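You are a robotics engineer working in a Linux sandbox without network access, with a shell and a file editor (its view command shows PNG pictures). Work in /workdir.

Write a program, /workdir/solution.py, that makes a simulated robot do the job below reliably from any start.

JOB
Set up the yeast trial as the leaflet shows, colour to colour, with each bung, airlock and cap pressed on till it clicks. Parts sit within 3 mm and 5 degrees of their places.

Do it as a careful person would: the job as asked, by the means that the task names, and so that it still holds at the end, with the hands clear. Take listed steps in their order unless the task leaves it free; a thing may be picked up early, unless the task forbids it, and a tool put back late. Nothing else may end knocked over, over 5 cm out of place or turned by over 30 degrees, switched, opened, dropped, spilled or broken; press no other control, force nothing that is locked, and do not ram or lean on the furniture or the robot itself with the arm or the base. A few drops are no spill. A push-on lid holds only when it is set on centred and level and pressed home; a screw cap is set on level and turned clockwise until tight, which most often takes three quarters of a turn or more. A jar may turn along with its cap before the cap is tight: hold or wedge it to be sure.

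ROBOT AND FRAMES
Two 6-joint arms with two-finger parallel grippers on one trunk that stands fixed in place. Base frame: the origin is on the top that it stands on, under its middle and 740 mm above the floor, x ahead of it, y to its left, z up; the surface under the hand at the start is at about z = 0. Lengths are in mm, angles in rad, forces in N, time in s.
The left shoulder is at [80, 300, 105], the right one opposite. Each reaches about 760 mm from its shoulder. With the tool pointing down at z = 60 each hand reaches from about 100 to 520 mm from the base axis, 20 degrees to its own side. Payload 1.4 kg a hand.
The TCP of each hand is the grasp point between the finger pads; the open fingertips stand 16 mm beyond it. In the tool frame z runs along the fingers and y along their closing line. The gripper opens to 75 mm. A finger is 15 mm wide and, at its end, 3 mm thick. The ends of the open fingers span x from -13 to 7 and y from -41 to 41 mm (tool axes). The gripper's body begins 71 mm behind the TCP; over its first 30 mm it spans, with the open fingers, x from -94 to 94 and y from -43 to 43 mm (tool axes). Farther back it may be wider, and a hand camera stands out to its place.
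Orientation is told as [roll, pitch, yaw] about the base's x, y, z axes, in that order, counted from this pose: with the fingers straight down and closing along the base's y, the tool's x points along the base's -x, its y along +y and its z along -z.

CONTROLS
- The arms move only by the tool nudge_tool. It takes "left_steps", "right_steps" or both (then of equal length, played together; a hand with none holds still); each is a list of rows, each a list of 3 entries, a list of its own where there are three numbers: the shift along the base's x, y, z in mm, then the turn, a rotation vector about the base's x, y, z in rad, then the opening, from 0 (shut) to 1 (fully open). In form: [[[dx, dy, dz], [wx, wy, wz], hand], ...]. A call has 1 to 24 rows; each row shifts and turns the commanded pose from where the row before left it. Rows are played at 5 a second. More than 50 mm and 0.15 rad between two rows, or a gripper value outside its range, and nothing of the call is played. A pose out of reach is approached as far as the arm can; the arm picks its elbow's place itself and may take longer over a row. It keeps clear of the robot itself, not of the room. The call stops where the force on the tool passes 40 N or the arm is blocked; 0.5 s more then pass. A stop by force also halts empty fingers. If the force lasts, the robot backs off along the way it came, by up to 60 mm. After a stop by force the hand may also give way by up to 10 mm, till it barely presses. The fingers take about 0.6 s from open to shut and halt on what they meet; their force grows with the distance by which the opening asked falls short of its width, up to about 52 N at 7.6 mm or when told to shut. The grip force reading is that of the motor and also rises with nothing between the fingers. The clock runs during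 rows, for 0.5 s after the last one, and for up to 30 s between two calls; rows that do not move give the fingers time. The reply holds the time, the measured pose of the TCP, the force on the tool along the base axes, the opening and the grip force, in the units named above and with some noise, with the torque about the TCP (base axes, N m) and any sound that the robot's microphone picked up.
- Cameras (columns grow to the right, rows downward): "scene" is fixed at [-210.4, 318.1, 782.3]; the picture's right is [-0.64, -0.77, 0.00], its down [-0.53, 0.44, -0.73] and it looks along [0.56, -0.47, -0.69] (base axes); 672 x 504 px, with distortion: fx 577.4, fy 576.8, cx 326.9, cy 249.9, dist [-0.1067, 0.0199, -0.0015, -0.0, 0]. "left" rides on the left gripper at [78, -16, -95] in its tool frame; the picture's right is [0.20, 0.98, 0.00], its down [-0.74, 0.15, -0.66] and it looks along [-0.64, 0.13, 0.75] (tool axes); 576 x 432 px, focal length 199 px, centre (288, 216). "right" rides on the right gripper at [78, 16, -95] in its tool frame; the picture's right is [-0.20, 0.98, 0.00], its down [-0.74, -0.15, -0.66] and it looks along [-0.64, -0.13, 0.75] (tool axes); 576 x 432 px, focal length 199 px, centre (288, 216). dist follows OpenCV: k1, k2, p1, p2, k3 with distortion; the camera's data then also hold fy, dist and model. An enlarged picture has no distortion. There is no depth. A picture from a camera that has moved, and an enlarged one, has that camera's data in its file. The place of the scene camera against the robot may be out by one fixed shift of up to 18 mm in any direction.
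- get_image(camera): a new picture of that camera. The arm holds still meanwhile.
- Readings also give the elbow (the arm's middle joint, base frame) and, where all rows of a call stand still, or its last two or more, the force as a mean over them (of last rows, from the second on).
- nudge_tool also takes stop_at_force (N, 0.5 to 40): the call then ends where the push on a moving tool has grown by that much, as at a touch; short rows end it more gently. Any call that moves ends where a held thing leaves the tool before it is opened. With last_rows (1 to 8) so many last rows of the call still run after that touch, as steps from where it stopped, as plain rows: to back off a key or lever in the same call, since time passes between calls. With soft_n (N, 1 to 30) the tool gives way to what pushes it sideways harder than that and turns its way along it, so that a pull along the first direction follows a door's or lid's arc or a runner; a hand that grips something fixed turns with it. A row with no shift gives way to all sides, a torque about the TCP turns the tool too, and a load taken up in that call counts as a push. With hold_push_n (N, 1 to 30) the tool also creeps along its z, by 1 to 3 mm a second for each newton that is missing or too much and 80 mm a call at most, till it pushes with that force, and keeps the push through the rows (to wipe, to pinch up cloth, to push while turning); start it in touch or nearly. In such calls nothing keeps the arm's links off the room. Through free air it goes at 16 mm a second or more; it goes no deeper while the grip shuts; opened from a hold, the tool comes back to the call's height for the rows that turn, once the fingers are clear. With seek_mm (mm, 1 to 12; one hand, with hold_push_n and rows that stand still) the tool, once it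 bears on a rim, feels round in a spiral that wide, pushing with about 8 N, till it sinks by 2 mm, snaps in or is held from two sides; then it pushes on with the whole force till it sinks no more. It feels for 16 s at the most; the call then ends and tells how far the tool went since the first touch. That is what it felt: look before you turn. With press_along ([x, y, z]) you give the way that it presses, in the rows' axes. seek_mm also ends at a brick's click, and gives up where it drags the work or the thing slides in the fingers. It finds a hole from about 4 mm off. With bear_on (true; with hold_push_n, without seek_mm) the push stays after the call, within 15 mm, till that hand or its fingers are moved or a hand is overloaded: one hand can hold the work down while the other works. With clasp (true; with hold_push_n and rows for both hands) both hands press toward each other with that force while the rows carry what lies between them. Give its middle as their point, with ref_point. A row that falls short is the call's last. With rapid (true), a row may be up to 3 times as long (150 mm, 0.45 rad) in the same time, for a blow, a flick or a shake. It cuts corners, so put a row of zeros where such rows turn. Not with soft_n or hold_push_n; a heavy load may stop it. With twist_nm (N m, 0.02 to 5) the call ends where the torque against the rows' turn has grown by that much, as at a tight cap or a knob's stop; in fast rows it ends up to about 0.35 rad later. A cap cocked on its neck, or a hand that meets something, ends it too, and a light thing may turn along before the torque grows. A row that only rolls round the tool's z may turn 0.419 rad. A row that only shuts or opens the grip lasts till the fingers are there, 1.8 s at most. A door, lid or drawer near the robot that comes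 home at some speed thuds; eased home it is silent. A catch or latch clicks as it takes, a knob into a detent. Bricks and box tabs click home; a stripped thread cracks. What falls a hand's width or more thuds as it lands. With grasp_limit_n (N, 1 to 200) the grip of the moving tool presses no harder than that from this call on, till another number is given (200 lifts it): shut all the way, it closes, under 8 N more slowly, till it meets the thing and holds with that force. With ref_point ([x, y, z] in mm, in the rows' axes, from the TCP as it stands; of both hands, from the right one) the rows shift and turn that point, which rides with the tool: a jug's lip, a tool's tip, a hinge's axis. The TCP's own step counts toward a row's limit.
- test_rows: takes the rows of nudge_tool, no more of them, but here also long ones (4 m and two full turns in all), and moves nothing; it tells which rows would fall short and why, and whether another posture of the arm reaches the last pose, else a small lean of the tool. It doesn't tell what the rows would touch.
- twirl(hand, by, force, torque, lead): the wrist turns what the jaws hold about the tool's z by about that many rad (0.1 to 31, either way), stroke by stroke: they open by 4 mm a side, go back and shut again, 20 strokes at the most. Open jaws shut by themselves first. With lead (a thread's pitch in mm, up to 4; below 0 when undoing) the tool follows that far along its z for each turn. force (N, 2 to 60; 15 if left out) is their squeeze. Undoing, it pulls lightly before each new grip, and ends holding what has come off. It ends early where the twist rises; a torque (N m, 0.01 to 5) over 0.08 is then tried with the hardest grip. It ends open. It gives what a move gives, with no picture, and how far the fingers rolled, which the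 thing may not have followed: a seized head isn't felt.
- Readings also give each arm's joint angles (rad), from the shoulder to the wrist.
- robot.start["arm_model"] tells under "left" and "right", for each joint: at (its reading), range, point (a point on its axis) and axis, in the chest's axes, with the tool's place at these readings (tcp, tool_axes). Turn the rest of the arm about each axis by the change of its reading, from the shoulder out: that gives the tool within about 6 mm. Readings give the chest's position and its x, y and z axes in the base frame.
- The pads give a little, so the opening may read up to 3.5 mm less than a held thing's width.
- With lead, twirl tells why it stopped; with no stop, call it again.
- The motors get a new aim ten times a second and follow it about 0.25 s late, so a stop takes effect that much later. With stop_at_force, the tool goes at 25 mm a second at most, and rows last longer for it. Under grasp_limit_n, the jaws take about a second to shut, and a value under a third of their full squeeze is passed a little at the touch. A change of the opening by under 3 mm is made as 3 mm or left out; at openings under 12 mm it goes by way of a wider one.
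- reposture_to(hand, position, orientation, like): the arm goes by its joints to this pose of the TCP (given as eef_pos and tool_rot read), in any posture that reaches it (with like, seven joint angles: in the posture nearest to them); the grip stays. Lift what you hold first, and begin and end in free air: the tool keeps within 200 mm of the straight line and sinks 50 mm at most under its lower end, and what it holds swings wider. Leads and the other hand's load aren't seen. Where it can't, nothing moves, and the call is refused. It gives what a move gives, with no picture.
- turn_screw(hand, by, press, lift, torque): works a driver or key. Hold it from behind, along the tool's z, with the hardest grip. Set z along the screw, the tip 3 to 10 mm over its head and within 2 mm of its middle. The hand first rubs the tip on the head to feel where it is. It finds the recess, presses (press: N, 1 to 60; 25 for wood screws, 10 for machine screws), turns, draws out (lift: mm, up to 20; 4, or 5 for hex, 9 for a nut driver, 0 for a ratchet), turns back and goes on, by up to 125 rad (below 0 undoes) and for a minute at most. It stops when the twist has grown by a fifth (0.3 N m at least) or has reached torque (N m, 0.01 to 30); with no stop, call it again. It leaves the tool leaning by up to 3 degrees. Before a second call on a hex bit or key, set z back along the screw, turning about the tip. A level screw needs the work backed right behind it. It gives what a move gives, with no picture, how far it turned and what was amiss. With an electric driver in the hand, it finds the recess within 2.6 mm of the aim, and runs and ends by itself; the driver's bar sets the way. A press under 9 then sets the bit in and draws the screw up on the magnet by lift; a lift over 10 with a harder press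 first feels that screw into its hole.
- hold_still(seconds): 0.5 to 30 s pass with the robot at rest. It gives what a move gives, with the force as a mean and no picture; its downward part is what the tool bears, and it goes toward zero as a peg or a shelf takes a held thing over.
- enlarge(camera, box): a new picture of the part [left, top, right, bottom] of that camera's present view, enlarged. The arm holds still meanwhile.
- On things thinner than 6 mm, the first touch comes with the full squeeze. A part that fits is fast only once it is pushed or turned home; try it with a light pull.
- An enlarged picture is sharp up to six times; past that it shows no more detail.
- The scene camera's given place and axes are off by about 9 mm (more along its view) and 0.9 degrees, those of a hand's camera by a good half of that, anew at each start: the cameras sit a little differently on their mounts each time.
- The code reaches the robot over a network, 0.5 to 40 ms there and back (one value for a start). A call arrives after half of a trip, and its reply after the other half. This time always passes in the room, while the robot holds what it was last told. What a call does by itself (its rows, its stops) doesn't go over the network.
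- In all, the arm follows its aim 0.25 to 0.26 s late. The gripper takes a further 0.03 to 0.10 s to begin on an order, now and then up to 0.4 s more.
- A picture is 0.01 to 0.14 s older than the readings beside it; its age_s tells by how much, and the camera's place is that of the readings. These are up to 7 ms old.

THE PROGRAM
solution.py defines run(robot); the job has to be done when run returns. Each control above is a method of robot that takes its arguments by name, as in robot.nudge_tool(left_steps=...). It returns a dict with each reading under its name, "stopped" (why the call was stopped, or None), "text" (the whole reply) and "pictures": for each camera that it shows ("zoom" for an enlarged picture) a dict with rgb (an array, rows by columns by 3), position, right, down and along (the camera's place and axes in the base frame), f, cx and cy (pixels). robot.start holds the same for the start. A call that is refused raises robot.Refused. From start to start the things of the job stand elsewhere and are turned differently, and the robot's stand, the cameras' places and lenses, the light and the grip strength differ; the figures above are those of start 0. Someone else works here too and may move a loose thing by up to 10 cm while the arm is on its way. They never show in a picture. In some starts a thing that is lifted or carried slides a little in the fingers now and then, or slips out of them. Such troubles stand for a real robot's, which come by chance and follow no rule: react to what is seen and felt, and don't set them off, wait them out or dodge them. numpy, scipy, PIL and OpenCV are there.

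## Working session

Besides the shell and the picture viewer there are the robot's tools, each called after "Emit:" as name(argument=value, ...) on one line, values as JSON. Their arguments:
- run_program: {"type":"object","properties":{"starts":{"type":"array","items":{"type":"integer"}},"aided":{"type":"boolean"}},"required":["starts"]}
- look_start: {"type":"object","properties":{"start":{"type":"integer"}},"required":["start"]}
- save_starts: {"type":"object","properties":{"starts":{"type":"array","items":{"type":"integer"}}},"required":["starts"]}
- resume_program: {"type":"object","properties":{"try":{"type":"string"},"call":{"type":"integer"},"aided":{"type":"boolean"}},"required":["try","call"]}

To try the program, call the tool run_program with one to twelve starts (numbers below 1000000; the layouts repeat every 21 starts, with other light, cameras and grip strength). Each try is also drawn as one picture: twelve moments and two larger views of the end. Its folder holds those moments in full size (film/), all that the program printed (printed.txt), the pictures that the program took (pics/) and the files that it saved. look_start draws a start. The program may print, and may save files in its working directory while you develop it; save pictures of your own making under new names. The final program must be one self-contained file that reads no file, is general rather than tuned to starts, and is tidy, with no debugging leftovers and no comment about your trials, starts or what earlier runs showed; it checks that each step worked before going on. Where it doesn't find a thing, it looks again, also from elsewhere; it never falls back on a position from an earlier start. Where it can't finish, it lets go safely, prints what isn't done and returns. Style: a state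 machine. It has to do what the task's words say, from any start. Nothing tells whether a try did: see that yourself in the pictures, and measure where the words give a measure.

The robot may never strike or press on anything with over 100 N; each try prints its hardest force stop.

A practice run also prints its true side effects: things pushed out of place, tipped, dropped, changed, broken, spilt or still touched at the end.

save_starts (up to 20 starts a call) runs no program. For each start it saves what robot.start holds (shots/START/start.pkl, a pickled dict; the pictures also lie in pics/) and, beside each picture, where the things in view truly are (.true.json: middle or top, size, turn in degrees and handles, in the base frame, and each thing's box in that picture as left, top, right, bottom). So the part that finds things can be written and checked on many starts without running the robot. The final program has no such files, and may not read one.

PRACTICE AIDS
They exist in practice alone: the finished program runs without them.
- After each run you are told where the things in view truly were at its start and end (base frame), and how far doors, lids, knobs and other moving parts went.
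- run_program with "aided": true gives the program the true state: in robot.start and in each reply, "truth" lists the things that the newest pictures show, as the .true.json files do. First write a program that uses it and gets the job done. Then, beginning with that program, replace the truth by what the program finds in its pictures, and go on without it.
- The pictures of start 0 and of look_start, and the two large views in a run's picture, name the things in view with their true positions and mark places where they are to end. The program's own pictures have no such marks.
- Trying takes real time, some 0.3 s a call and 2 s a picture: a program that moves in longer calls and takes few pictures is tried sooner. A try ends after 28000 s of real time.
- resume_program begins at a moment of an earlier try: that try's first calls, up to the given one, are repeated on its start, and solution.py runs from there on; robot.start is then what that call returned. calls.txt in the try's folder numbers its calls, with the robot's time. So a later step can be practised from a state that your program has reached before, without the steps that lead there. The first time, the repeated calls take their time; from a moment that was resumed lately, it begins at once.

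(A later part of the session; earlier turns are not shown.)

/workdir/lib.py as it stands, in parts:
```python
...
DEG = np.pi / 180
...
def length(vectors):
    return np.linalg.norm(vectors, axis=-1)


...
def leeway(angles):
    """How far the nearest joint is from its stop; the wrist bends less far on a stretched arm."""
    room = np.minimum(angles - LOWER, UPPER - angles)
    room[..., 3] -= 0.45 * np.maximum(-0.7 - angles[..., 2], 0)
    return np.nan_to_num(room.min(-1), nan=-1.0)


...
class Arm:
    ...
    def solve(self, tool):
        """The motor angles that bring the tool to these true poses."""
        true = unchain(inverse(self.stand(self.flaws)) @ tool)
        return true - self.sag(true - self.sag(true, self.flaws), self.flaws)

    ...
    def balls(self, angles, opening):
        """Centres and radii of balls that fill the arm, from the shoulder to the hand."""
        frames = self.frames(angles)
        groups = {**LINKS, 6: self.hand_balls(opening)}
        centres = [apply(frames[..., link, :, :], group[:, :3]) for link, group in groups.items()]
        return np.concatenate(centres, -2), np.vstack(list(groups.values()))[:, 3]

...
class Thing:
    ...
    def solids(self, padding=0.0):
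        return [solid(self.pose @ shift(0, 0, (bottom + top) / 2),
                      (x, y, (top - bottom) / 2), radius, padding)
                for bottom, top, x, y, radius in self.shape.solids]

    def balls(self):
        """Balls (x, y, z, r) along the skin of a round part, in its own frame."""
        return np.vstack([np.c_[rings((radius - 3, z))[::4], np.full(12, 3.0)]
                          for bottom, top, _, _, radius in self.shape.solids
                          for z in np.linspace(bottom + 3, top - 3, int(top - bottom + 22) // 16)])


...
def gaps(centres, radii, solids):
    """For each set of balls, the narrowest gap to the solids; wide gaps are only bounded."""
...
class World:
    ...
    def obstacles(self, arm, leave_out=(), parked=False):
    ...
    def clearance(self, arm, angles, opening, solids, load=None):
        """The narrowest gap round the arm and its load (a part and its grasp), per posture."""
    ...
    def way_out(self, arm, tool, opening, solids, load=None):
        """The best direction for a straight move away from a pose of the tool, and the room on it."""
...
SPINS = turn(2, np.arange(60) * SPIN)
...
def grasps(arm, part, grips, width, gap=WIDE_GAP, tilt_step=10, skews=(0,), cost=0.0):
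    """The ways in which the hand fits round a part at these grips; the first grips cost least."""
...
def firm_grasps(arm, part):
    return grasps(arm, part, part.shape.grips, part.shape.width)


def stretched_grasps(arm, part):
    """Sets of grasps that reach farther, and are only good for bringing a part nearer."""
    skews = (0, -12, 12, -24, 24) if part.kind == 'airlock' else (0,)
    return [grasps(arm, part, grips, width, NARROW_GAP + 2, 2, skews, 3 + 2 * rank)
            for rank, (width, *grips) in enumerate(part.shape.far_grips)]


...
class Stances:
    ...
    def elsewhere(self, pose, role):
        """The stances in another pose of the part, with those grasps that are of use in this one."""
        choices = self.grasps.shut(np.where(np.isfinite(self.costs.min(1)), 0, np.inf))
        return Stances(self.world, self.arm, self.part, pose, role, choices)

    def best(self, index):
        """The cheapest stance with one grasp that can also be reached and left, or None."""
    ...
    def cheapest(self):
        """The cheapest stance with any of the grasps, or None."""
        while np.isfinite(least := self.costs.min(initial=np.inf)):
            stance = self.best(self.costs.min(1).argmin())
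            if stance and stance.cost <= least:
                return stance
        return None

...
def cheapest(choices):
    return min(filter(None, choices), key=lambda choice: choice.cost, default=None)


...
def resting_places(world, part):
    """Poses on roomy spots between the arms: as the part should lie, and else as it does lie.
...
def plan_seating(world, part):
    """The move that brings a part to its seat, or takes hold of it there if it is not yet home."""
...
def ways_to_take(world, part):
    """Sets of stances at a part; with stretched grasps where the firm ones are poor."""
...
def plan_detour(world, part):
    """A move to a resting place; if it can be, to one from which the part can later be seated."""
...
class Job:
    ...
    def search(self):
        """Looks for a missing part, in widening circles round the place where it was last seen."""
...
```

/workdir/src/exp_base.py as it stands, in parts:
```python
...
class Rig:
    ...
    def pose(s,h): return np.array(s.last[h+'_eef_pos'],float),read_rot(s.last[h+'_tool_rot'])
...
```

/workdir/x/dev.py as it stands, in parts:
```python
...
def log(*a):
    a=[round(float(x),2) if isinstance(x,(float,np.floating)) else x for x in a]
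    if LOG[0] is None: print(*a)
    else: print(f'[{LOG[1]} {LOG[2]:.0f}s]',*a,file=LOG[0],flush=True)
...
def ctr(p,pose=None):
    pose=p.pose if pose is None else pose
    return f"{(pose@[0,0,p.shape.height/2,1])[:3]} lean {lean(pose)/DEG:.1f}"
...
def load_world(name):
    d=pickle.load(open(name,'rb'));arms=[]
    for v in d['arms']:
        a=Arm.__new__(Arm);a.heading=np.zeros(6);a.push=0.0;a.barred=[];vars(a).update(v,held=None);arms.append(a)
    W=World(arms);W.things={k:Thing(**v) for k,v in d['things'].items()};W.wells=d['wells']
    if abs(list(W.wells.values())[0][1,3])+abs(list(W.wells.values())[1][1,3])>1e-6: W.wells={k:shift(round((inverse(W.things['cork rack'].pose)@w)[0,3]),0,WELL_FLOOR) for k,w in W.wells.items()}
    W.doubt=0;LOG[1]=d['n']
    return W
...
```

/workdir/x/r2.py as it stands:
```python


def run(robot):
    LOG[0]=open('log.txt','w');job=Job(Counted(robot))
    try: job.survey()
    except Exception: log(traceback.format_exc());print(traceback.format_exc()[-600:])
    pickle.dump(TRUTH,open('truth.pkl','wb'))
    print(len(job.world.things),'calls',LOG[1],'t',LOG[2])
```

```bash
cd /workdir && cat > tmp/d2.py <<'E'
import re,glob,sys
for f in sorted(glob.glob('runs/03[2-9]*/log.txt')):
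    L=open(f).read().split('\n');seq=None
    for l in L:
        m=re.search(r'\] INSERT (\w+) (\w+)',l)
        if m: seq=[m[2],m[1],l.split()[0]]
        elif seq is not None:
            if 'SOUND' in l: seq.append('SNAP')
            m=re.search(r'\]\s+(push|in|twist) ([\d.]+).*F \[(.*?)\].*?T\d+:\[(.*?)\].*?yaw (-?[\d.]+).*?T\d+:\[(.*?)\].*?yaw (-?[\d.]+)',l)
            if m:
                a=[float(x) for x in m[4].split(',')];b=[float(x) for x in m[6].split(',')]
                rel=(float(m[5])-float(m[7])+45)%90-45
                seq.append(f"{m[1][0]}{m[2] if m[1]=='twist' else ''}:{a[2]-b[2]-64:.0f}/{float(m[3].split()[2]):.0f}N/{rel:.0f}")
            if 'RELEASE' in l:
                if seq[0]==sys.argv[1] and len(seq)>3: print(f[5:8],f[14:17],*seq[1:])
                seq=None
E
python3 tmp/d2.py bung | grep -v -E "p:0/.*p:0/.*p:0/.*p:0/.*XX" | awk '!(($2=="165" || $2=="179") && /i:0/)' | cut -c1-150
```

```text
032 147 red [218 i:10/2N/39 i:6/1N/39 t14:7/-3N/0 t4:7/2N/0 p:5/15N/0 p:1/18N/0 SNAP p:1/23N/0
032 147 blue [256 i:9/1N/25 i:7/0N/25 t14:7/2N/15 t4:7/1N/17 p:7/19N/15 p:6/23N/15 p:2/21N/12 p:2/27N/11
032 147 blue [277 i:2/-0N/0 i:2/0N/0 t14:2/-1N/0 t4:2/0N/0 p:1/12N/0 SNAP p:1/19N/0
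032 147 yellow [315 i:12/2N/2 i:11/5N/0 t14:14/0N/-25 t4:14/4N/-9 p:13/15N/-8 p:13/21N/-8 p:12/27N/-8 SNAP p:0/27N/0
032 148 yellow [204 i:11/3N/13 i:10/6N/13 t11:12/2N/0 t4:10/6N/1 p:5/16N/0 p:4/21N/0 SNAP p:1/23N/0
032 148 red [237 i:11/4N/0 i:9/7N/0 t14:7/0N/0 t4:7/1N/0 p:6/16N/0 p:5/20N/0 SNAP p:0/22N/0
032 148 blue [267 i:10/2N/-37 i:5/3N/-37 t13:12/3N/-1 t4:6/7N/0 p:5/15N/0 p:4/19N/0 SNAP p:0/23N/0
032 151 yellow [198 i:12/4N/-2 i:11/12N/0 t14:7/2N/0 t4:8/-0N/0 p:6/15N/0 p:5/21N/0 SNAP p:0/20N/0
032 151 red [227 i:10/1N/25 i:8/1N/25 t14:8/-1N/15 t4:8/3N/17 p:7/19N/17 p:6/21N/17 p:6/25N/16 p:2/26N/12
032 151 red [249 i:3/-0N/0 i:3/0N/0 t14:3/0N/0 t4:3/-0N/0 p:3/11N/0 p:1/13N/0 SNAP p:0/21N/0
032 151 blue [280 i:9/1N/-34 i:8/1N/-34 t14:9/1N/16 t4:9/4N/16 p:8/23N/17 p:7/24N/17 p:7/29N/17 p:4/28N/15
032 151 blue [301 i:3/0N/14 i:3/0N/13 t14:3/2N/0 t4:2/-0N/0 p:3/13N/1 p:2/20N/0 p:2/24N/0 p:2/31N/0
032 151 blue [322 i:2/3N/0 i:2/0N/0 t14:2/2N/0 t4:2/2N/0 p:2/14N/0 SNAP p:0/17N/0
032 152 blue [249 i:9/2N/18 i:7/4N/8 t14:7/-3N/0 t4:7/1N/0 p:5/18N/0 SNAP p:0/17N/0
032 152 red [282 i:11/4N/13 i:10/9N/13 t13:10/6N/0 t4:10/6N/0 p:5/18N/0 p:4/22N/0 SNAP p:0/25N/0
032 154 yellow [208 i:12/2N/-16 i:11/10N/-16 t14:10/5N/-22 t4:10/5N/-5 p:4/20N/0 SNAP p:0/18N/0
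032 154 blue [237 i:12/6N/10 i:8/6N/10 t12:6/-1N/0 t4:6/3N/0 p:4/20N/0 SNAP p:0/18N/0
032 154 red [270 i:9/0N/-37 i:8/0N/-37 t13:11/-1N/-14 t4:7/1N/0 p:5/13N/0 p:4/17N/0 SNAP p:0/23N/0
032 155 yellow [250 i:11/3N/0 i:10/7N/0 t13:12/0N/0 t4:10/8N/1 p:5/17N/0 p:4/22N/1 SNAP p:0/24N/1
032 155 red [289 i:11/3N/0 i:10/7N/0 t13:11/4N/-1 t4:10/6N/0 p:5/17N/0 SNAP p:0/19N/0
032 155 blue [324 i:12/4N/-16 i:12/10N/-16 t13:11/5N/-22 t4:10/6N/-6 p:5/14N/0 p:4/19N/0 SNAP p:0/22N/0
032 157 yellow [190 i:10/1N/-14 i:9/7N/-13 t14:9/5N/-20 t4:7/3N/0 p:6/19N/1 p:5/22N/1 p:4/26N/1 SNAP p:1/32N/0
032 157 blue [225 i:9/1N/36 i:6/-0N/38 t14:7/-0N/0 t4:7/2N/1 p:4/18N/0 p:4/19N/0 SNAP p:0/24N/0
032 157 red [259 i:12/4N/-8 i:12/8N/-7 t14:7/-2N/-14 t4:7/1N/1 p:6/17N/1 p:6/21N/0 p:3/25N/0 SNAP p:0/29N/0
032 159 blue [207 i:9/0N/39 i:6/2N/39 t14:7/-1N/0 t4:7/3N/0 p:4/19N/0 SNAP p:0/14N/0
032 159 red [235 i:9/1N/-42 i:8/0N/-42 t14:8/-2N/0 t4:8/0N/1 p:6/11N/0 p:4/14N/0 SNAP p:0/20N/0
032 159 yellow [267 i:9/1N/41 i:7/1N/41 t14:7/-4N/0 t4:7/1N/0 p:4/18N/0 SNAP p:1/13N/0
032 161 yellow [210 i:9/0N/32 i:7/1N/32 t14:7/-2N/0 t4:7/0N/0 p:5/15N/0 p:4/19N/0 SNAP p:0/21N/0
032 161 red [241 i:12/4N/0 i:9/8N/0 t13:7/-1N/-1 t4:7/-0N/0 p:5/16N/1 p:4/21N/0 SNAP p:0/23N/0
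032 161 blue [276 i:9/2N/30 i:9/1N/31 t14:8/-3N/0 t4:8/1N/0 p:5/15N/1 p:4/20N/0 SNAP p:0/21N/0
032 162 blue [209 i:10/0N/28 i:7/1N/28 t14:7/0N/0 t4:7/-3N/0 p:5/14N/0 p:4/18N/0 SNAP p:0/23N/0
032 162 yellow [242 i:12/6N/-20 i:9/11N/-19 t14:8/10N/-21 t4:8/8N/-13 p:7/24N/-11 p:7/25N/-11 p:6/33N/-10 p:4/34N/-9
032 162 red [277 i:10/1N/-42 i:6/1N/-42 t14:7/-1N/0 t4:7/1N/0 p:5/16N/0 SNAP p:1/12N/0
032 164 red [240 i:10/3N/0 i:10/7N/0 t14:7/1N/-1 t4:6/-1N/0 p:5/15N/0 p:4/18N/0 SNAP p:0/23N/0
032 164 yellow [269 i:9/1N/-45 i:7/0N/-45 t14:7/-3N/0 t4:7/2N/0 p:4/20N/0 SNAP p:0/18N/0
032 164 blue [302 i:11/5N/-17 i:10/8N/-17 t14:7/3N/-13 t4:8/0N/1 p:5/18N/0 p:5/21N/0 SNAP p:1/22N/0
039 152 blue [322 i:9/2N/38 i:8/1N/38 t14:7/0N/0 t4:8/-1N/0 p:5/16N/0 p:3/16N/0 SNAP p:0/21N/0
039 152 red [375 i:9/2N/-21 i:9/1N/-21 t14:8/-2N/17 t4:8/3N/20 p:8/20N/20 p:7/22N/20 p:7/28N/20 p:6/35N/19
039 152 red [410 i:5/0N/18 i:5/0N/18 t14:7/1N/0 t4:7/4N/1 p:6/17N/1 p:5/21N/1 p:4/26N/0 SNAP p:0/28N/-1
039 152 yellow [461 i:12/3N/-9 i:11/6N/-9 t13:0/6N/36 t4:3/1N/-34 p:1/2N/-33 p:0/12N/-34 p:0/21N/-33 p:0/25N/-33
039 152 yellow [504 i:0/-0N/-32 i:0/-0N/-32 t14:2/-1N/0 t4:2/6N/0 p:2/8N/0 SNAP p:1/16N/0
039 155 yellow [512 i:11/4N/0 i:10/8N/0 t12:11/4N/0 t4:9/6N/1 p:5/18N/0 p:5/22N/0 p:2/21N/0 SNAP p:0/31N/0
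039 155 red [579 i:12/2N/6 i:12/10N/5 t13:11/3N/0 t4:10/6N/0 p:6/18N/0 p:5/23N/0 p:3/20N/0 SNAP p:0/35N/0
039 155 blue [640 i:12/4N/-10 i:12/8N/-10 t13:11/4N/-17 t4:11/6N/0 p:6/16N/0 p:4/21N/0 SNAP p:0/24N/0
039 157 yellow [322 i:11/4N/-16 i:10/10N/-16 t14:8/3N/-21 t4:8/-1N/0 p:6/18N/1 p:6/22N/1 p:5/26N/0 p:2/29N/0
039 157 blue [381 i:10/1N/25 i:7/0N/30 t14:6/1N/15 t4:7/3N/17 p:7/19N/17 p:7/22N/17 p:6/28N/17 p:5/31N/17
039 157 blue [422 i:6/-0N/0 i:6/0N/0 t14:7/-2N/0 t4:7/2N/0 p:5/18N/0 SNAP p:0/18N/0
039 157 red [479 i:10/4N/0 i:10/5N/0 t14:7/-1N/-1 t4:7/3N/0 p:7/20N/1 p:7/21N/0 p:4/27N/0 SNAP p:0/29N/0
039 161 red [400 i:8/1N/23 i:7/1N/23 t14:7/-2N/0 t4:7/2N/0 p:5/18N/0 p:2/17N/0 SNAP p:0/24N/0
039 161 yellow [452 i:10/1N/24 i:9/0N/24 t14:8/0N/0 t4:8/3N/0 p:5/14N/0 p:4/19N/0 SNAP p:0/23N/0
039 161 blue [505 i:9/1N/35 i:6/2N/35 t14:6/0N/15 t4:7/4N/18 p:7/20N/18 p:7/21N/18 p:6/32N/18 p:6/40N/17
039 161 blue [540 i:5/-0N/18 i:5/0N/18 t14:7/-0N/0 t4:7/5N/1 p:7/23N/0 p:7/24N/0 p:6/32N/1 p:6/17N/1
039 161 blue [577 i:6/-0N/0 i:6/-0N/0 t12:7/0N/0 t4:7/6N/1 p:6/22N/0 p:6/24N/0 p:5/34N/0 p:4/40N/0
039 161 blue [617 i:4/-1N/0 i:4/-1N/0 t10:5/-2N/0 t4:5/0N/0 p:5/17N/0 p:5/22N/0 p:5/26N/0 p:3/30N/0
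039 162 blue [368 i:10/1N/41 i:7/0N/41 t14:7/-1N/0 t4:7/2N/0 p:5/15N/1 p:4/19N/1 SNAP p:0/23N/1
039 162 yellow [417 i:10/3N/-14 i:9/6N/-14 t14:9/1N/-20 t4:9/3N/-16 p:7/20N/-13 p:6/23N/-12 p:5/23N/-11 p:4/36N/-10
039 162 yellow [452 i:4/-0N/0 i:4/0N/0 t14:6/0N/0 t4:5/4N/0 p:5/21N/1 p:5/23N/1 p:4/27N/0 SNAP p:1/30N/0
039 162 red [513 i:10/0N/-42 i:7/1N/-42 t14:7/-0N/0 t4:7/2N/0 p:5/15N/0 p:3/16N/0 SNAP p:0/21N/0
039 165 red [415 i:8/1N/-41 i:9/-0N/-41 t14:12/7N/0 t4:10/8N/1 p:5/18N/0 p:1/16N/0 p:0/25N/0 p:0/34N/1
039 165 yellow [792 i:10/2N/1 i:8/4N/0 t14:7/1N/0 t4:7/2N/0 p:5/16N/0 p:4/19N/0 SNAP p:0/22N/0
039 165 blue [849 i:11/1N/-41 i:7/2N/-41 t14:7/0N/16 t4:7/3N/17 p:6/20N/17 p:6/22N/17 p:6/29N/17 p:4/33N/14
039 165 blue [886 i:4/3N/0 i:4/-0N/0 t14:5/0N/0 t4:5/1N/0 p:5/19N/0 p:5/19N/0 p:5/31N/0 p:5/37N/0
039 165 blue [923 i:5/2N/0 i:5/2N/0 t14:6/0N/0 t4:6/4N/0 p:6/22N/0 p:6/22N/0 p:6/29N/0 p:1/29N/0
039 168 red [441 i:10/2N/-33 i:5/2N/-31 t13:8/-3N/0 t4:7/4N/0 p:5/16N/0 p:4/22N/0 SNAP p:0/22N/0
039 168 blue [494 i:11/6N/0 i:9/7N/0 t14:7/1N/0 t4:6/1N/0 p:5/16N/0 p:4/17N/0 SNAP p:0/22N/0
039 168 yellow [561 i:12/2N/0 i:11/4N/0 t13:11/-2N/-29 t4:1/2N/-20 p:1/8N/-16 p:2/12N/-13 p:1/21N/-9 SNAP p:0/28N/-1
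039 171 yellow [319 i:9/0N/43 i:8/1N/43 t14:7/-0N/16 t4:8/2N/18 p:6/17N/19 p:5/22N/21 p:4/23N/22 p:4/34N/22
039 171 yellow [354 i:4/-0N/20 i:4/-0N/20 t9:4/-1N/18 t4:4/2N/18 p:4/14N/17 p:4/21N/18 p:3/22N/18 p:3/33N/19
039 171 yellow [393 i:3/-0N/19 i:3/1N/19 t14:3/1N/0 t4:3/5N/1 p:3/19N/1 p:2/22N/1 p:3/28N/1 p:3/33N/1
039 171 yellow [433 i:3/-2N/0 i:3/-4N/0 t14:3/-5N/0 t4:4/-1N/0 p:3/9N/0 p:2/15N/0 SNAP p:0/22N/0
039 171 blue [486 i:12/5N/22 i:11/15N/21 t14:6/2N/0 t4:7/0N/0 p:5/16N/0 p:4/20N/0 SNAP p:0/22N/0
039 171 red [539 i:10/2N/-12 i:8/4N/-12 t14:8/1N/-14 t4:7/2N/1 p:5/17N/0 p:2/15N/0 SNAP p:0/22N/0
039 176 yellow [524 i:11/-0N/0 i:10/8N/0 t12:11/3N/0 t4:10/8N/1 p:5/20N/1 p:4/23N/1 SNAP p:0/25N/1
039 176 red [583 i:12/-1N/0 i:10/5N/0 t13:11/4N/0 t4:10/6N/0 p:5/19N/1 p:5/24N/0 SNAP p:1/23N/0
039 176 blue [640 i:12/5N/-16 i:11/8N/-16 t12:12/4N/-17 t4:8/4N/0 p:5/15N/1 p:4/17N/1 SNAP p:0/23N/0
039 179 red [438 i:12/6N/-1 i:10/8N/-1 t14:10/6N/0 t4:7/4N/0 p:5/15N/1 p:2/16N/1 SNAP p:0/22N/1
039 179 yellow [491 i:10/2N/-41 i:9/1N/-41 t14:8/-3N/0 t4:8/2N/0 p:5/15N/0 p:4/18N/0 SNAP p:0/22N/0
039 179 blue [549 i:12/4N/-18 i:11/9N/-18 t14:11/7N/-24 t4:7/4N/-8 p:5/15N/0 p:2/16N/0 p:0/25N/0 p:0/32N/0
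039 181 red [386 i:8/2N/33 i:6/1N/34 t13:8/-2N/0 t4:7/3N/0 p:5/17N/1 SNAP p:1/16N/1
039 181 yellow [448 i:10/1N/-27 i:6/1N/-27 t13:7/2N/-1 t4:7/3N/1 p:5/14N/0 p:3/15N/0 SNAP p:0/20N/0
039 181 blue [510 i:11/5N/-17 i:12/8N/-17 t14:8/-1N/33 t4:7/-1N/-39 p:0/9N/-38 p:0/18N/-38 p:0/24N/-38 p:0/34N/-38
039 181 blue [549 i:1/0N/-43 i:1/1N/-43 t13:6/-0N/0 t4:6/6N/0 p:5/20N/1 p:5/23N/0 SNAP p:1/29N/0
039 187 blue [684 i:12/0N/19 i:12/11N/19 t14:10/6N/0 t4:10/5N/0 p:5/16N/0 p:3/17N/0 SNAP p:0/24N/0
039 187 yellow [746 i:13/-2N/0 i:10/4N/0 t13:11/1N/-18 t4:7/4N/0 p:6/15N/0 p:5/21N/0 SNAP p:0/27N/1
039 187 red [798 i:13/2N/-10 i:12/6N/-9 t14:11/3N/-30 t4:8/3N/-10 p:7/12N/-9 p:6/18N/-8 p:7/5N/0
039 187 red [831 i:7/2N/0 i:7/2N/0 t11:7/0N/0 t4:7/4N/0 p:6/19N/0 p:5/23N/0 p:5/25N/0 SNAP p:0/30N/0
```

```bash
cd /workdir && cat tmp/c5.py tmp/c3.py; for r in 155 187 176; do echo == $r; cat runs/039_start$r/printed.txt; ls runs/039_start$r | grep state | sort -V | tail -3; done; grep -E "yellow airlock" runs/039_start155/log.txt | cut -c1-220 | head -30
```

```text
from r2 import *
for f in sys.argv[1:]:
    W=load_world(f'runs/{f}.pkl');J=Job.__new__(Job);J.world=W;J.tries=Counter();J.vetted=set(W.parts())
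    for a in W.arms: a.angles=a.rest.copy()
    t=time.time();m=J.plan()
    if not m: print(f,None);continue
    a=m.take.arm;q=a.solve(m.take.tool)[None];c,r=a.balls(q,m.take.opening)
    print(f,m.part,ctr(m.part),a.name,m.role,round(m.cost,1),q[0]/DEG,'own',a.own_gap(q,c[:,WRIST:],r[WRIST:]),gaps(c[:,3:],r[3:],TRUNK),m.goal[:2,3],round(lean(m.goal)/DEG),round(time.time()-t,1))
from r2 import *
for f in ('state323','state331','state609'):
    W=load_world(f'runs/032_start152/{f}.pkl');p=W.things['yellow bung'];print(f,ctr(p),p.pose[:3,2].round(2))
    for t in W.things.values():
        if length(t.middle-p.middle)<200: print('   ',t,ctr(t),t.pose[:3,0].round(2))
    t=time.time();print([(k.arm.name,k.cheapest().cost) for k in ways_to_take(W,p)],plan_seating(W,p) is None,plan_detour(W,p) is None,time.time()-t)
    for a in W.arms:
        for G in [firm_grasps(a,p)]+stretched_grasps(a,p):
            tools=p.pose@SPINS@G.before[:,None];q=a.solve(tools);v=(leeway(q)>0.04);v2=v&(np.abs(tools[...,2,1])<.6)
            r=W.clearance(a,q[v2],54,W.obstacles(a,[p],True)) if v2.any() else np.array([-99])
            print('     ',a.name,len(G.costs),v.sum(),v2.sum(),np.sort(r)[::-1][:5])
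== 155
GRIP: the right arm cannot reach there
APPROACH: the yellow airlock is not where it was
APPROACH: the blue cap is not where it was
Not in place: yellow airlock, yellow cap
home 10 snaps 7 troubles 3 calls 930 t 1221.6
state846.pkl
state863.pkl
state928.pkl
== 187
CARRY: the right arm was stopped on its way
RECOVER: the yellow cap is not between the fingers
CARRY: the left arm was stopped on its way
CARRY: the left arm was stopped on its way
Not in place: yellow airlock, yellow cap
home 10 snaps 7 troubles 4 calls 1072 t 1311.4
state964.pkl
state1015.pkl
state1070.pkl
== 176
APPROACH: the red cap is not where it was
CARRY: the blue cap cannot be put there the way it is held
Not in place: red cap
home 11 snaps 8 troubles 2 calls 938 t 1140.1
state830.pkl
state879.pkl
state936.pkl
[230 361s] yellow airlock [726.  -58.7  16.5] lean 90.0 T0:[716.0, -58.0, 17.0] tilt 90 yaw 124.0
[265 431s]    move yellow airlock right leave 17.83 w 9 h -2.12 tilt 130.0 [ 27.8  70.7 -56.3  28.7 -32.9  70.5] [ 438.  -338.1]
[265 431s] APPROACH yellow airlock
[276 459s]    measure yellow airlock 0.71 0.54 0.97 [728.4 -59.3  16.6] lean 90.2 d [3.3 0.1 0.4] T0:[716.0, -58.0, 17.0] tilt 90 yaw 124.0
[279 460s]    measure yellow airlock 0.77 0.54 0.85 [728.7 -59.4  16.2] lean 90.2 d [ 0.4 -0.1 -0.4] T0:[716.0, -58.0, 17.0] tilt 90 yaw 124.0
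[279 460s] GRIP yellow airlock
[281 462s] RECOVER yellow airlock
[281 462s] LET_GO yellow airlock
[287 467s] CHOOSE yellow airlock
[287 467s]    move yellow airlock right leave 19.31 w 9 h -2.12 tilt 130.0 [ 27.9  75.3 -65.8  34.4 -34.   72. ] [ 421.9 -278. ]
[287 467s] APPROACH yellow airlock
[292 477s]    measure yellow airlock 0.18 0.13 0.89 [724.3 -68.7  14.9] lean 90.0 d [-5.1 -9.8 -1.5] T0:[735.0, -46.0, 17.0] tilt 90 yaw 33.0
[292 477s] TROUBLE the yellow airlock is not where it was
[292 477s] RECOVER yellow airlock
[292 477s] LET_GO yellow airlock
[298 482s] CHOOSE yellow airlock
[298 482s] SEARCH yellow airlock
[309 497s]    found yellow airlock [744.4 -46.6  16.9] lean 90.0 T0:[735.0, -46.0, 17.0] tilt 90 yaw 33.0
[309 497s] CHOOSE yellow airlock
```

```bash
cd /workdir && cat > tmp/d3.py <<'E'
from r2 import *
f,name=sys.argv[1:3]
W=load_world(f'runs/{f}.pkl');p=W.things[name];print(f,ctr(p),p.pose[:3,2].round(2))
for a in W.arms: a.angles=a.rest.copy()
for t in W.things.values():
    if length(t.middle-p.middle)<250: print('   ',t,ctr(t),t.pose[:3,0].round(2))
t=time.time();print([(k.arm.name,k.cheapest().cost) for k in ways_to_take(W,p)],plan_seating(W,p) is None,plan_detour(W,p) is None,time.time()-t)
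for a in W.arms:
    print(a.name,'flaws',a.flaws[:6]/DEG,a.flaws[6:9],a.flaws[9:12]/DEG)
    for G in [firm_grasps(a,p)]+stretched_grasps(a,p):
        tools=p.pose@SPINS@G.before[:,None];q=a.solve(tools);lw=leeway(q);v=(lw>0.04);v2=v&(np.abs(tools[...,2,1])<.6)
        v0=np.isfinite(q).all(-1)&(np.abs(tools[...,2,1])<.6)
        r=W.clearance(a,q[v2],G.width+G.gap,W.obstacles(a,[p],True)) if v2.any() else np.array([-99])
        print('     ',a.name,G.width,len(G.costs),'ik',v0.sum(),'lee',v.sum(),v2.sum(),np.sort(r)[::-1][:5])
        if v2.any():
            for k in np.argsort(-r)[:3]:
                Q=q[v2][k][None];c,rr=a.balls(Q,G.width+G.gap);h=(c[0,:,2]-rr)*np.where(rr<4,3,1)
                print('         q',Q[0]/DEG,'table',h.min().round(1),'ball',h.argmin(),len(h),'things',gaps(c,rr,W.obstacles(a,[p],True)),'way',W.way_out(a,tools[v2][k],G.width+G.gap,W.obstacles(a,[p],True)+p.solids())[1])
E
cd tmp; cat r2.py; cd ..; ./py tmp/d3.py 039_start187/state "yellow airlock"; ./py tmp/d3.py 039_start155/state928 "yellow airlock"; ./py tmp/d3.py 039_start176/state936 "red cap"
```

```text
from w import *
def real(s):
    W=load_world(glob.glob(f'runs/029_start{s}/state.pkl')[0])
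    for a in W.arms: a.angles=a.rest.copy()
    return W
if __name__=='__main__':
  for s,n in ((113,'yellow airlock'),(113,'red cap'),(116,'blue airlock'),(118,'red airlock'),(19,'yellow airlock'),(19,'red cap'),(123,'yellow airlock')):
    W=real(s) if s>100 else tworld(s);p=W.things[n];print(s,n,p.middle.round(),p.pose[:3,2].round(2))
    for a in W.arms:
        sol=W.obstacles(a,[p],parked=True)
        if length(p.middle[:2]-a.foot[:2,3])>780: continue
        G=[(h,w,z) for h,w in ((8,9),(15,9),(34,34),(40,34),(58,34),(76,34),(83,34)) for z in (13,)] if p.kind=='airlock' else [(8,41,12),(8,41,15)]
        for h,w,z in G:
            out=[]
            for mis in (0,12,24):
                poses=np.array([shift(0,0,h)@turn(0,m*DEG)@turn(1,np.pi-t)@shift(-1,0,-z) for t in np.arange(-180,180,4)*DEG for m in {mis,-mis}])
                tools=(p.pose@turn(2,np.arange(0,360,5)*DEG)@poses[:,None]).reshape(-1,4,4)
                q=a.solve(tools);ok=(leeway(q)>.03)&(np.abs(tools[:,2,1])<.5);q=q[ok];tools=tools[ok]
                if not len(q): out.append('-');continue
                c=W.clearance(a,q,w+16,sol);i=c.argmax()
                out.append(f'{c[i]:.0f} tilt {180-lean(tools[i])/DEG:.0f} slant {np.arcsin(tools[i][2,1])/DEG:.0f} lee {leeway(q[i])/DEG:.0f}')
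            print('  ',a.name,h,z,out)
039_start187/state [ 797.9 -325.5   15.1] lean 90.0 [-1.  -0.1  0. ]
    wood stand [ 680.8 -238.5   13.6] lean 0.0 [-0.7  0.7  0. ]
    red airlock [ 571.4 -287.3   16.4] lean 90.0 [ 0. -0. -1.]
    red cap [ 718.3 -168.1    8.3] lean 0.0 [ 1.  0. -0.]
    yellow airlock [ 797.9 -325.5   15.1] lean 90.0 [-0. -0. -1.]
[('right', np.float64(14.820082988389512))] True True 16.607978582382202
left flaws [ 1.   0.5  0.1 -1.5 -2.6  0.7] [ 8.7  2.6 -4.5] [ 0.1 -1.8  0. ]
      left 34 105 ik 0 lee 0 0 [-99]
      left 34 1890 ik 0 lee 0 0 [-99]
      left 9 628 ik 0 lee 0 0 [-99]
right flaws [-0.6 -0.1 -0.8 -2.8  2.5 -2.7] [ 1.   0.4 -3.5] [-0.3 -0.6 -0. ]
      right 34 105 ik 503 lee 792 243 [-15.9 -17.9 -19.8 -19.9 -21.6]
         q [ -7.3  71.2 -53.2  15.2  18.5  11.5] table -15.9 ball 156 157 things [-5.5] way [-5.9 -5.5 -4.9 -0.5  2.7]
         q [ -6.1  69.6 -50.8  14.5  14.5   6.8] table -17.9 ball 156 157 things [-4.7] way [-6.  -4.7 -4.5 -1.1  5.5]
         q [ -4.9  68.2 -48.4  13.5  10.4   2.2] table -19.8 ball 156 157 things [-3.7] way [-6.  -3.7 -3.7 -1.3  4.7]
      right 34 1890 ik 6602 lee 10230 3078 [ 1.9  0.9  0.6 -0.2 -0.7]
         q [ -1.2  69.4 -55.9  25.6  -9.5  21.6] table 2.0 ball 156 157 things [1.9] way [6. 6. 6. 6. 6.]
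         q [ -2.6  71.7 -61.1  29.7  -4.7  25.5] table 0.9 ball 75 157 things [5.5] way [6. 6. 6. 6. 6.]
         q [ -2.4  67.7 -52.   22.7  -5.7  25.5] table 0.6 ball 75 157 things [4.6] way [6. 6. 6. 6. 6.]
      right 9 628 ik 0 lee 0 0 [-99]
039_start155/state928 [744.4 -46.6  16.9] lean 90.0 [ 0.3 -1.  -0. ]
    wood stand [699.8 150.1  13.7] lean 0.0 [ 1.  0. -0.]
    yellow airlock [744.4 -46.6  16.9] lean 90.0 [-0.  0. -1.]
[] True True 12.491227388381958
left flaws [ 0.3  0.3 -0.3  0.7 -1.  -2.8] [11.2  2.6 -4.7] [-0.  -1.2  0. ]
      left 34 105 ik 0 lee 153 0 [-99]
      left 34 1890 ik 586 lee 3757 299 [-34.  -35.2 -37.4 -38.2 -38.9]
         q [-25.1  76.6 -57.1   0.8 -18.   47.3] table -34.0 ball 156 157 things [-31.2] way [-6. -6. -6. -6. -6.]
         q [-25.5  78.1 -61.4   5.1 -16.2  47.6] table -29.7 ball 156 157 things [-35.2] way [-6. -6. -6. -6. -6.]
         q [-25.7  80.8 -67.8   8.2 -12.4  31.2] table -37.4 ball 156 157 things [-36.8] way [-6. -6. -6. -6. -6.]
      left 9 628 ik 1264 lee 5170 630 [-16.4 -20.9 -20.9 -21.2 -22.1]
         q [-23.6  76.3 -63.6  16.  -16.9  45.9] table -16.4 ball 156 157 things [-16.2] way [-6. -6. -6. -6. -6.]
         q [-23.6  76.7 -63.1  13.6 -18.3  45.4] table -20.9 ball 156 157 things [-16.2] way [-6. -6. -6. -6. -6.]
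         q [-23.1  73.8 -57.4  10.7 -18.7  45.7] table -20.9 ball 156 157 things [-12.2] way [-6. -6. -6. -6. -6.]
right flaws [ 0.3  0.2 -0.5 -2.8 -0.3 -1.7] [-1.4  0.4 -3.3] [-0.1 -1.2  0. ]
      right 34 105 ik 0 lee 386 0 [-99]
      right 34 1890 ik 0 lee 8583 0 [-99]
      right 9 628 ik 0 lee 1547 0 [-99]
039_start176/state936 [697.9 297.7   7.5] lean 0.0 [0. 0. 1.]
    wood stand [699.9 151.   14.1] lean 0.0 [-1. -0.  0.]
    red cap [697.9 297.7   7.5] lean 0.0 [ 1. -0. -0.]
[] True True 3.382124900817871
left flaws [ 0.3  0.3 -0.5  0.8 -1.  -2.8] [11.7  2.6 -4.4] [-0.1 -1.2  0. ]
      left 41 72 ik 788 lee 260 260 [ -9.3  -9.3  -9.6 -10.6 -11.9]
         q [ -0.8  59.1 -43.7  33.6   1.4   2.4] table 9.4 ball 21 157 things [-9.3] way [-6.  -6.  -5.  -1.1  3.3]
         q [ -0.8  59.2 -42.9  32.7   1.4   2.4] table -2.6 ball 21 157 things [-9.3] way [-6.  -6.  -6.  -2.7  1.5]
         q [ -3.4  62.  -49.6  38.5  14.5 -13.7] table 9.4 ball 21 157 things [-9.6] way [-6.  -6.  -6.  -6.  -5.3]
      left 41 540 ik 5883 lee 1884 1884 [-4.3 -6.8 -6.8 -7.2 -7.2]
         q [ -0.8  68.3 -63.7  48.4   1.4   2.4] table 12.8 ball 21 157 things [-4.3] way [-6.  -6.  -5.7 -2.2 -4.1]
         q [ -7.5  72.  -69.3  54.1  32.9 -37.1] table 13.5 ball 75 157 things [-6.8] way [-3.3  0.5  5.7  6.   6. ]
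         q [ -0.8  62.7 -51.7  40.1   1.4   2.4] table 12.6 ball 21 157 things [-6.8] way [-6.  -5.2 -2.3 -6.  -6. ]
right flaws [ 0.4  0.3 -0.7 -2.9 -0.4 -2.1] [-2.3  0.2 -3.5] [-0.1 -1.2  0. ]
      right 41 72 ik 0 lee 0 0 [-99]
      right 41 540 ik 0 lee 0 0 [-99]
```

```bash
cd /workdir && cat tmp/mv.py | head -40; for n in 031 032 039; do python3 tmp/mv.py $n; done 2>&1 | cut -c1-200 | head -70
```

```text
import pickle,glob,re,numpy as np,sys
for d in sorted(glob.glob('runs/0*')):
    fs=sorted(glob.glob(d+'/fits/*.pkl'))
    if len(fs)<15 or int(d[5:8])<int(sys.argv[1]): continue
    log=open(d+'/log.txt').read();first={}
    for m in re.finditer(r'\[(\d+) \d+s\] GRIP (.*)',log): first.setdefault(m[2],int(m[1]))
    last={};out=[]
    for f in fs:
        for k,t in pickle.load(open(f,'rb')).get('truth',{}).items():
            if k in last and t['n']<=first.get(k,1e9) and np.linalg.norm(np.subtract(t['centre'],last[k]['centre']))>4:
                ap=[m[2] for m in re.finditer(r'\[(\d+) \d+s\] APPROACH (.*)',log) if last[k]['n']-1<=int(m[1])<=t['n']]
                out.append(f"{k} n{last[k]['n']}-{t['n']} d{np.subtract(t['centre'],last[k]['centre']).tolist()} yaw {t['yaw']-last[k]['yaw']} ap{ap[-2:]}")
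            last[k]=t
    print(d,len(fs),out, 'slips',[ (m[1]) for m in re.finditer(r'\[(\d+) \d+s\] STOP.*left the',log)])
runs/031_start128 208 [] slips ['229']
runs/031_start134 202 ["yellow cap n687-706 d[122.0, -75.0, 0.0] yaw 30.0 ap['yellow bottle']"] slips ['688', '751']
runs/031_start135 291 [] slips []
runs/031_start137 372 ['red airlock n317-319 d[4.0, -19.0, 0.0] yaw -270.0 ap[]', "red cap n688-702 d[-12.0, -21.0, 0.0] yaw -10.0 ap['red airlock']"] slips []
runs/031_start139 233 [] slips []
runs/031_start142 209 [] slips ['251']
runs/031_start144 234 [] slips ['419']
runs/031_start145 210 ["red bung n686-691 d[52.0, -78.0, 0.0] yaw -2.0 ap['red bung']"] slips []
runs/032_start147 119 ["blue cap n506-510 d[-32.0, -75.0, 0.0] yaw 17.0 ap['blue cap']"] slips []
runs/032_start148 110 [] slips []
runs/032_start151 142 ["red airlock n375-378 d[-77.0, -18.0, 0.0] yaw 151.0 ap['red airlock']"] slips []
runs/032_start152 126 ["yellow cap n329-336 d[-8.0, -69.0, 0.0] yaw -1.0 ap['yellow cap']"] slips ['161', '306', '527']
runs/032_start154 97 ["red airlock n282-288 d[-14.0, 59.0, 0.0] yaw 107.0 ap['red airlock']"] slips []
runs/032_start155 128 [] slips []
runs/032_start157 116 ["filter pad n316-476 d[0.0, -78.0, 0.0] yaw 0.0 ap['blue cap', 'blue cap']"] slips []
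runs/032_start159 108 [] slips []
runs/032_start161 107 [] slips []
runs/032_start162 111 [] slips []
runs/032_start164 95 [] slips []
runs/039_start152 109 [] slips []
runs/039_start155 107 [] slips []
runs/039_start157 147 ["blue airlock n550-557 d[-6.0, 67.0, 0.0] yaw 112.0 ap['blue airlock']"] slips []
runs/039_start161 132 [] slips []
runs/039_start162 112 [] slips []
runs/039_start165 143 [] slips []
runs/039_start168 133 [] slips []
runs/039_start171 122 ["blue airlock n612-619 d[46.0, -74.0, 0.0] yaw -245.0 ap['blue airlock']"] slips []
runs/039_start176 115 [] slips []
runs/039_start179 141 [] slips []
runs/039_start181 158 ["yellow cap n1002-1009 d[-73.0, -58.0, 0.0] yaw -3.0 ap['yellow cap']"] slips []
runs/039_start187 147 [] slips ['248', '558', '590']
runs/032_start147 119 ["blue cap n506-510 d[-32.0, -75.0, 0.0] yaw 17.0 ap['blue cap']"] slips []
runs/032_start148 110 [] slips []
runs/032_start151 142 ["red airlock n375-378 d[-77.0, -18.0, 0.0] yaw 151.0 ap['red airlock']"] slips []
runs/032_start152 126 ["yellow cap n329-336 d[-8.0, -69.0, 0.0] yaw -1.0 ap['yellow cap']"] slips ['161', '306', '527']
runs/032_start154 97 ["red airlock n282-288 d[-14.0, 59.0, 0.0] yaw 107.0 ap['red airlock']"] slips []
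runs/032_start155 128 [] slips []
runs/032_start157 116 ["filter pad n316-476 d[0.0, -78.0, 0.0] yaw 0.0 ap['blue cap', 'blue cap']"] slips []
runs/032_start159 108 [] slips []
runs/032_start161 107 [] slips []
runs/032_start162 111 [] slips []
runs/032_start164 95 [] slips []
runs/039_start152 109 [] slips []
runs/039_start155 107 [] slips []
runs/039_start157 147 ["blue airlock n550-557 d[-6.0, 67.0, 0.0] yaw 112.0 ap['blue airlock']"] slips []
runs/039_start161 132 [] slips []
runs/039_start162 112 [] slips []
runs/039_start165 143 [] slips []
runs/039_start168 133 [] slips []
runs/039_start171 122 ["blue airlock n612-619 d[46.0, -74.0, 0.0] yaw -245.0 ap['blue airlock']"] slips []
runs/039_start176 115 [] slips []
runs/039_start179 141 [] slips []
runs/039_start181 158 ["yellow cap n1002-1009 d[-73.0, -58.0, 0.0] yaw -3.0 ap['yellow cap']"] slips []
runs/039_start187 147 [] slips ['248', '558', '590']
runs/039_start152 109 [] slips []
runs/039_start155 107 [] slips []
runs/039_start157 147 ["blue airlock n550-557 d[-6.0, 67.0, 0.0] yaw 112.0 ap['blue airlock']"] slips []
runs/039_start161 132 [] slips []
runs/039_start162 112 [] slips []
runs/039_start165 143 [] slips []
runs/039_start168 133 [] slips []
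runs/039_start171 122 ["blue airlock n612-619 d[46.0, -74.0, 0.0] yaw -245.0 ap['blue airlock']"] slips []
runs/039_start176 115 [] slips []
runs/039_start179 141 [] slips []
runs/039_start181 158 ["yellow cap n1002-1009 d[-73.0, -58.0, 0.0] yaw -3.0 ap['yellow cap']"] slips []
runs/039_start187 147 [] slips ['248', '558', '590']
```

View /workdir/runs/039_start176/film.png

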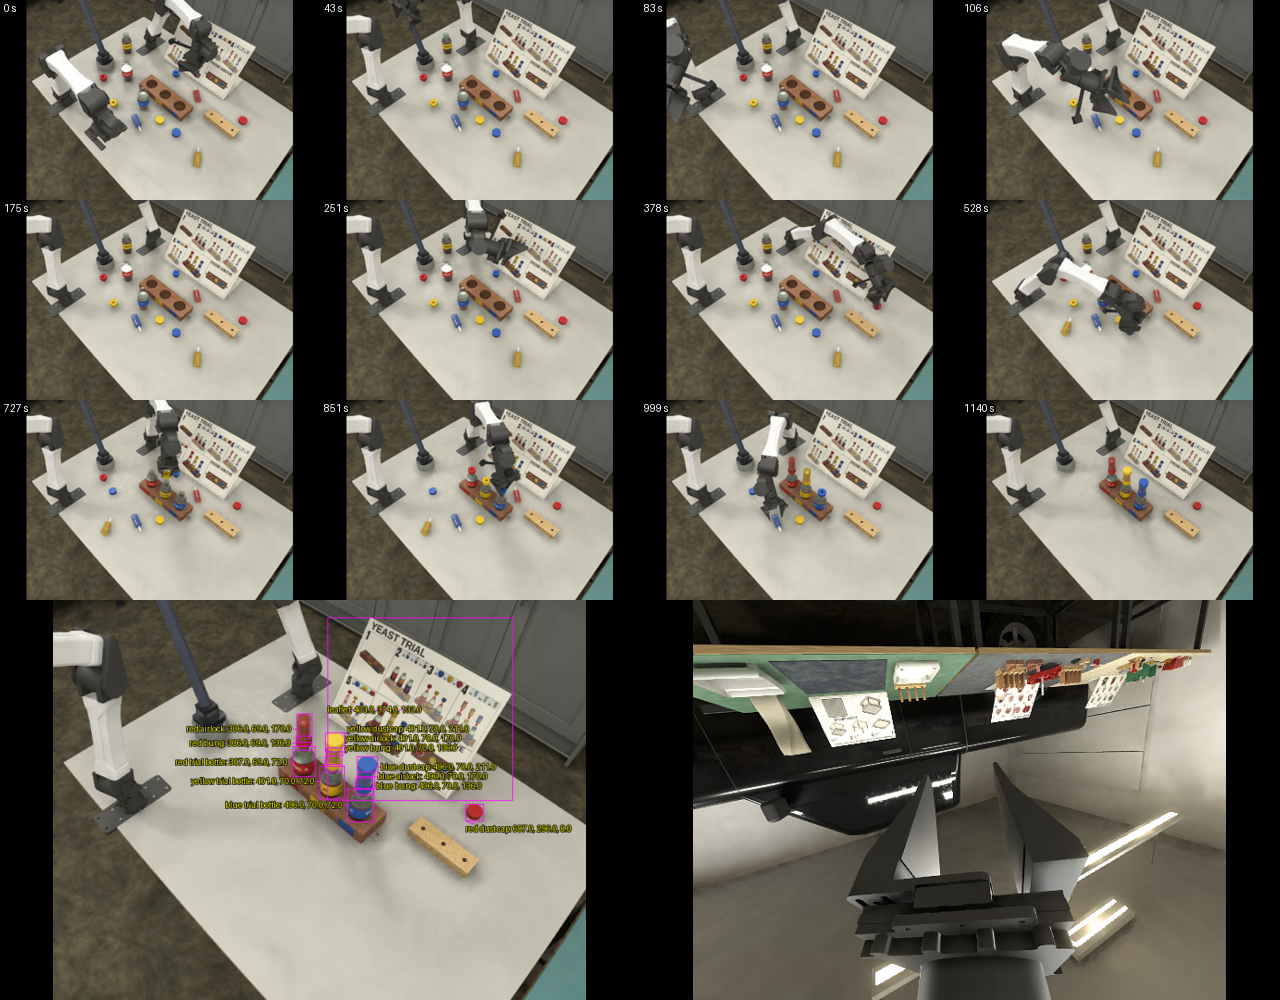

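```bash
cd /workdir && grep -E "red cap" runs/039_start176/log.txt | cut -c1-220 | head -30; grep -E "leaflet" runs/039_start176/log.txt | head -3 | cut -c1-200;  grep -E "yellow airlock" runs/039_start187/log.txt | cut -c1-220 | head; ls runs/039_start176/fits | head -12
```

```text
[214 331s] red cap [765.4 244.5   8.1] lean 0.0 T0:[755.0, 243.0, 8.0] tilt 0 yaw -24.0
[214 331s]    move red cap left leave 15.54 w 41 h 19.49 tilt 50.0 [ -4.8  70.5 -60.6  29.   -0.1   3.7] [ 340. -240.]
[214 331s] APPROACH red cap
[225 376s]    measure red cap 0.07 0.0 1.0 [765.  244.5   9. ] lean 0.5 d [-0.4 -0.1  0.9] T0:[687.0, 296.0, 8.0] tilt 0 yaw -25.0
[225 376s] TROUBLE the red cap is not where it was
[225 376s] RECOVER red cap
[225 376s] LET_GO red cap
[229 380s] CHOOSE red cap
[229 380s] SEARCH red cap
[257 417s]    found red cap [697.9 297.7   7.5] lean 0.0 T0:[687.0, 296.0, 8.0] tilt 0 yaw -25.0
[257 417s] CHOOSE red cap
[88 120s] leaflet 89 353
[138 207s] leaflet 203 384
[214 331s] leaflet 384 388
[170 259s] yellow airlock [ 797.9 -325.5   15.1] lean 90.0 T0:[781.0, -328.0, 17.0] tilt 90 yaw 6.0
0225_m_cap.jpg
0225_m_cap.pkl
0262_m_airlock.jpg
0262_m_airlock.pkl
0265_m_airlock.jpg
0265_m_airlock.pkl
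0271_m_airlock.jpg
0271_m_airlock.pkl
0276_m_airlock.jpg
0276_m_airlock.pkl
0284_m_airlock.jpg
0284_m_airlock.pkl
```

```bash
cd /workdir && cat > tmp/d4.py <<'E'
from r2 import *
f,name=sys.argv[1:3]
W=load_world(f'runs/{f}.pkl');p=W.things[name]
for a in W.arms: a.angles=a.rest.copy()
for take in ways_to_take(W,p):
    idx=np.nonzero(np.isfinite(take.costs.min(1)))[0];print(take.arm.name,len(idx))
    for i in idx:
        s=take.best(i);g=take.grasps.after[i]
        print(i,s and round(s.cost,1),g[:3,3],g[:3,2].round(2),g[:3,1].round(2))
    for pose in list(resting_places(W,p))[:24]:
        L=take.elsewhere(pose,'leave');print(pose[:3,3],pose[:3,2],np.isfinite(L.costs).sum(),L.cheapest() and L.cheapest().cost)
E
./py tmp/d4.py 039_start187/state "yellow airlock"
```

```text
right 4
1436 19.9 [ 6.4  0.  93.3] [-0.6  0.  -0.8] [0. 1. 0.]
1441 14.8 [ 6.   0.  93.6] [-0.5  0.  -0.8] [0. 1. 0.]
1446 18.4 [ 5.6  0.  93.8] [-0.5  0.  -0.9] [0. 1. 0.]
1451 20.0 [ 5.2  0.  93.9] [-0.5  0.  -0.9] [0. 1. 0.]
[116.  30.  17.] [1. 0. 0.] 0 None
[121.9   8.   17. ] [0.9 0.5 0. ] 0 None
[138.   -8.1  17. ] [0.5 0.9 0. ] 0 None
[160. -14.  17.] [0. 1. 0.] 0 None
[182.   -8.1  17. ] [-0.5  0.9  0. ] 0 None
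[198.1   8.   17. ] [-0.9  0.5  0. ] 0 None
[204.  30.  17.] [-1.  0.  0.] 0 None
[198.1  52.   17. ] [-0.9 -0.5  0. ] 0 None
[182.   68.1  17. ] [-0.5 -0.9  0. ] 0 None
[160.  74.  17.] [-0. -1.  0.] 0 None
[138.   68.1  17. ] [ 0.5 -0.9  0. ] 0 None
[121.9  52.   17. ] [ 0.9 -0.5  0. ] 0 None
[ 236. -300.   17.] [1. 0. 0.] 0 None
[ 241.9 -322.    17. ] [0.9 0.5 0. ] 0 None
[ 258.  -338.1   17. ] [0.5 0.9 0. ] 0 None
[ 280. -344.   17.] [0. 1. 0.] 0 None
[ 302.  -338.1   17. ] [-0.5  0.9  0. ] 0 None
[ 318.1 -322.    17. ] [-0.9  0.5  0. ] 0 None
[ 324. -300.   17.] [-1.  0.  0.] 0 None
[ 318.1 -278.    17. ] [-0.9 -0.5  0. ] 0 None
[ 302.  -261.9   17. ] [-0.5 -0.9  0. ] 0 None
[ 280. -256.   17.] [-0. -1.  0.] 0 None
[ 258.  -261.9   17. ] [ 0.5 -0.9  0. ] 0 None
[ 241.9 -278.    17. ] [ 0.9 -0.5  0. ] 0 None
```

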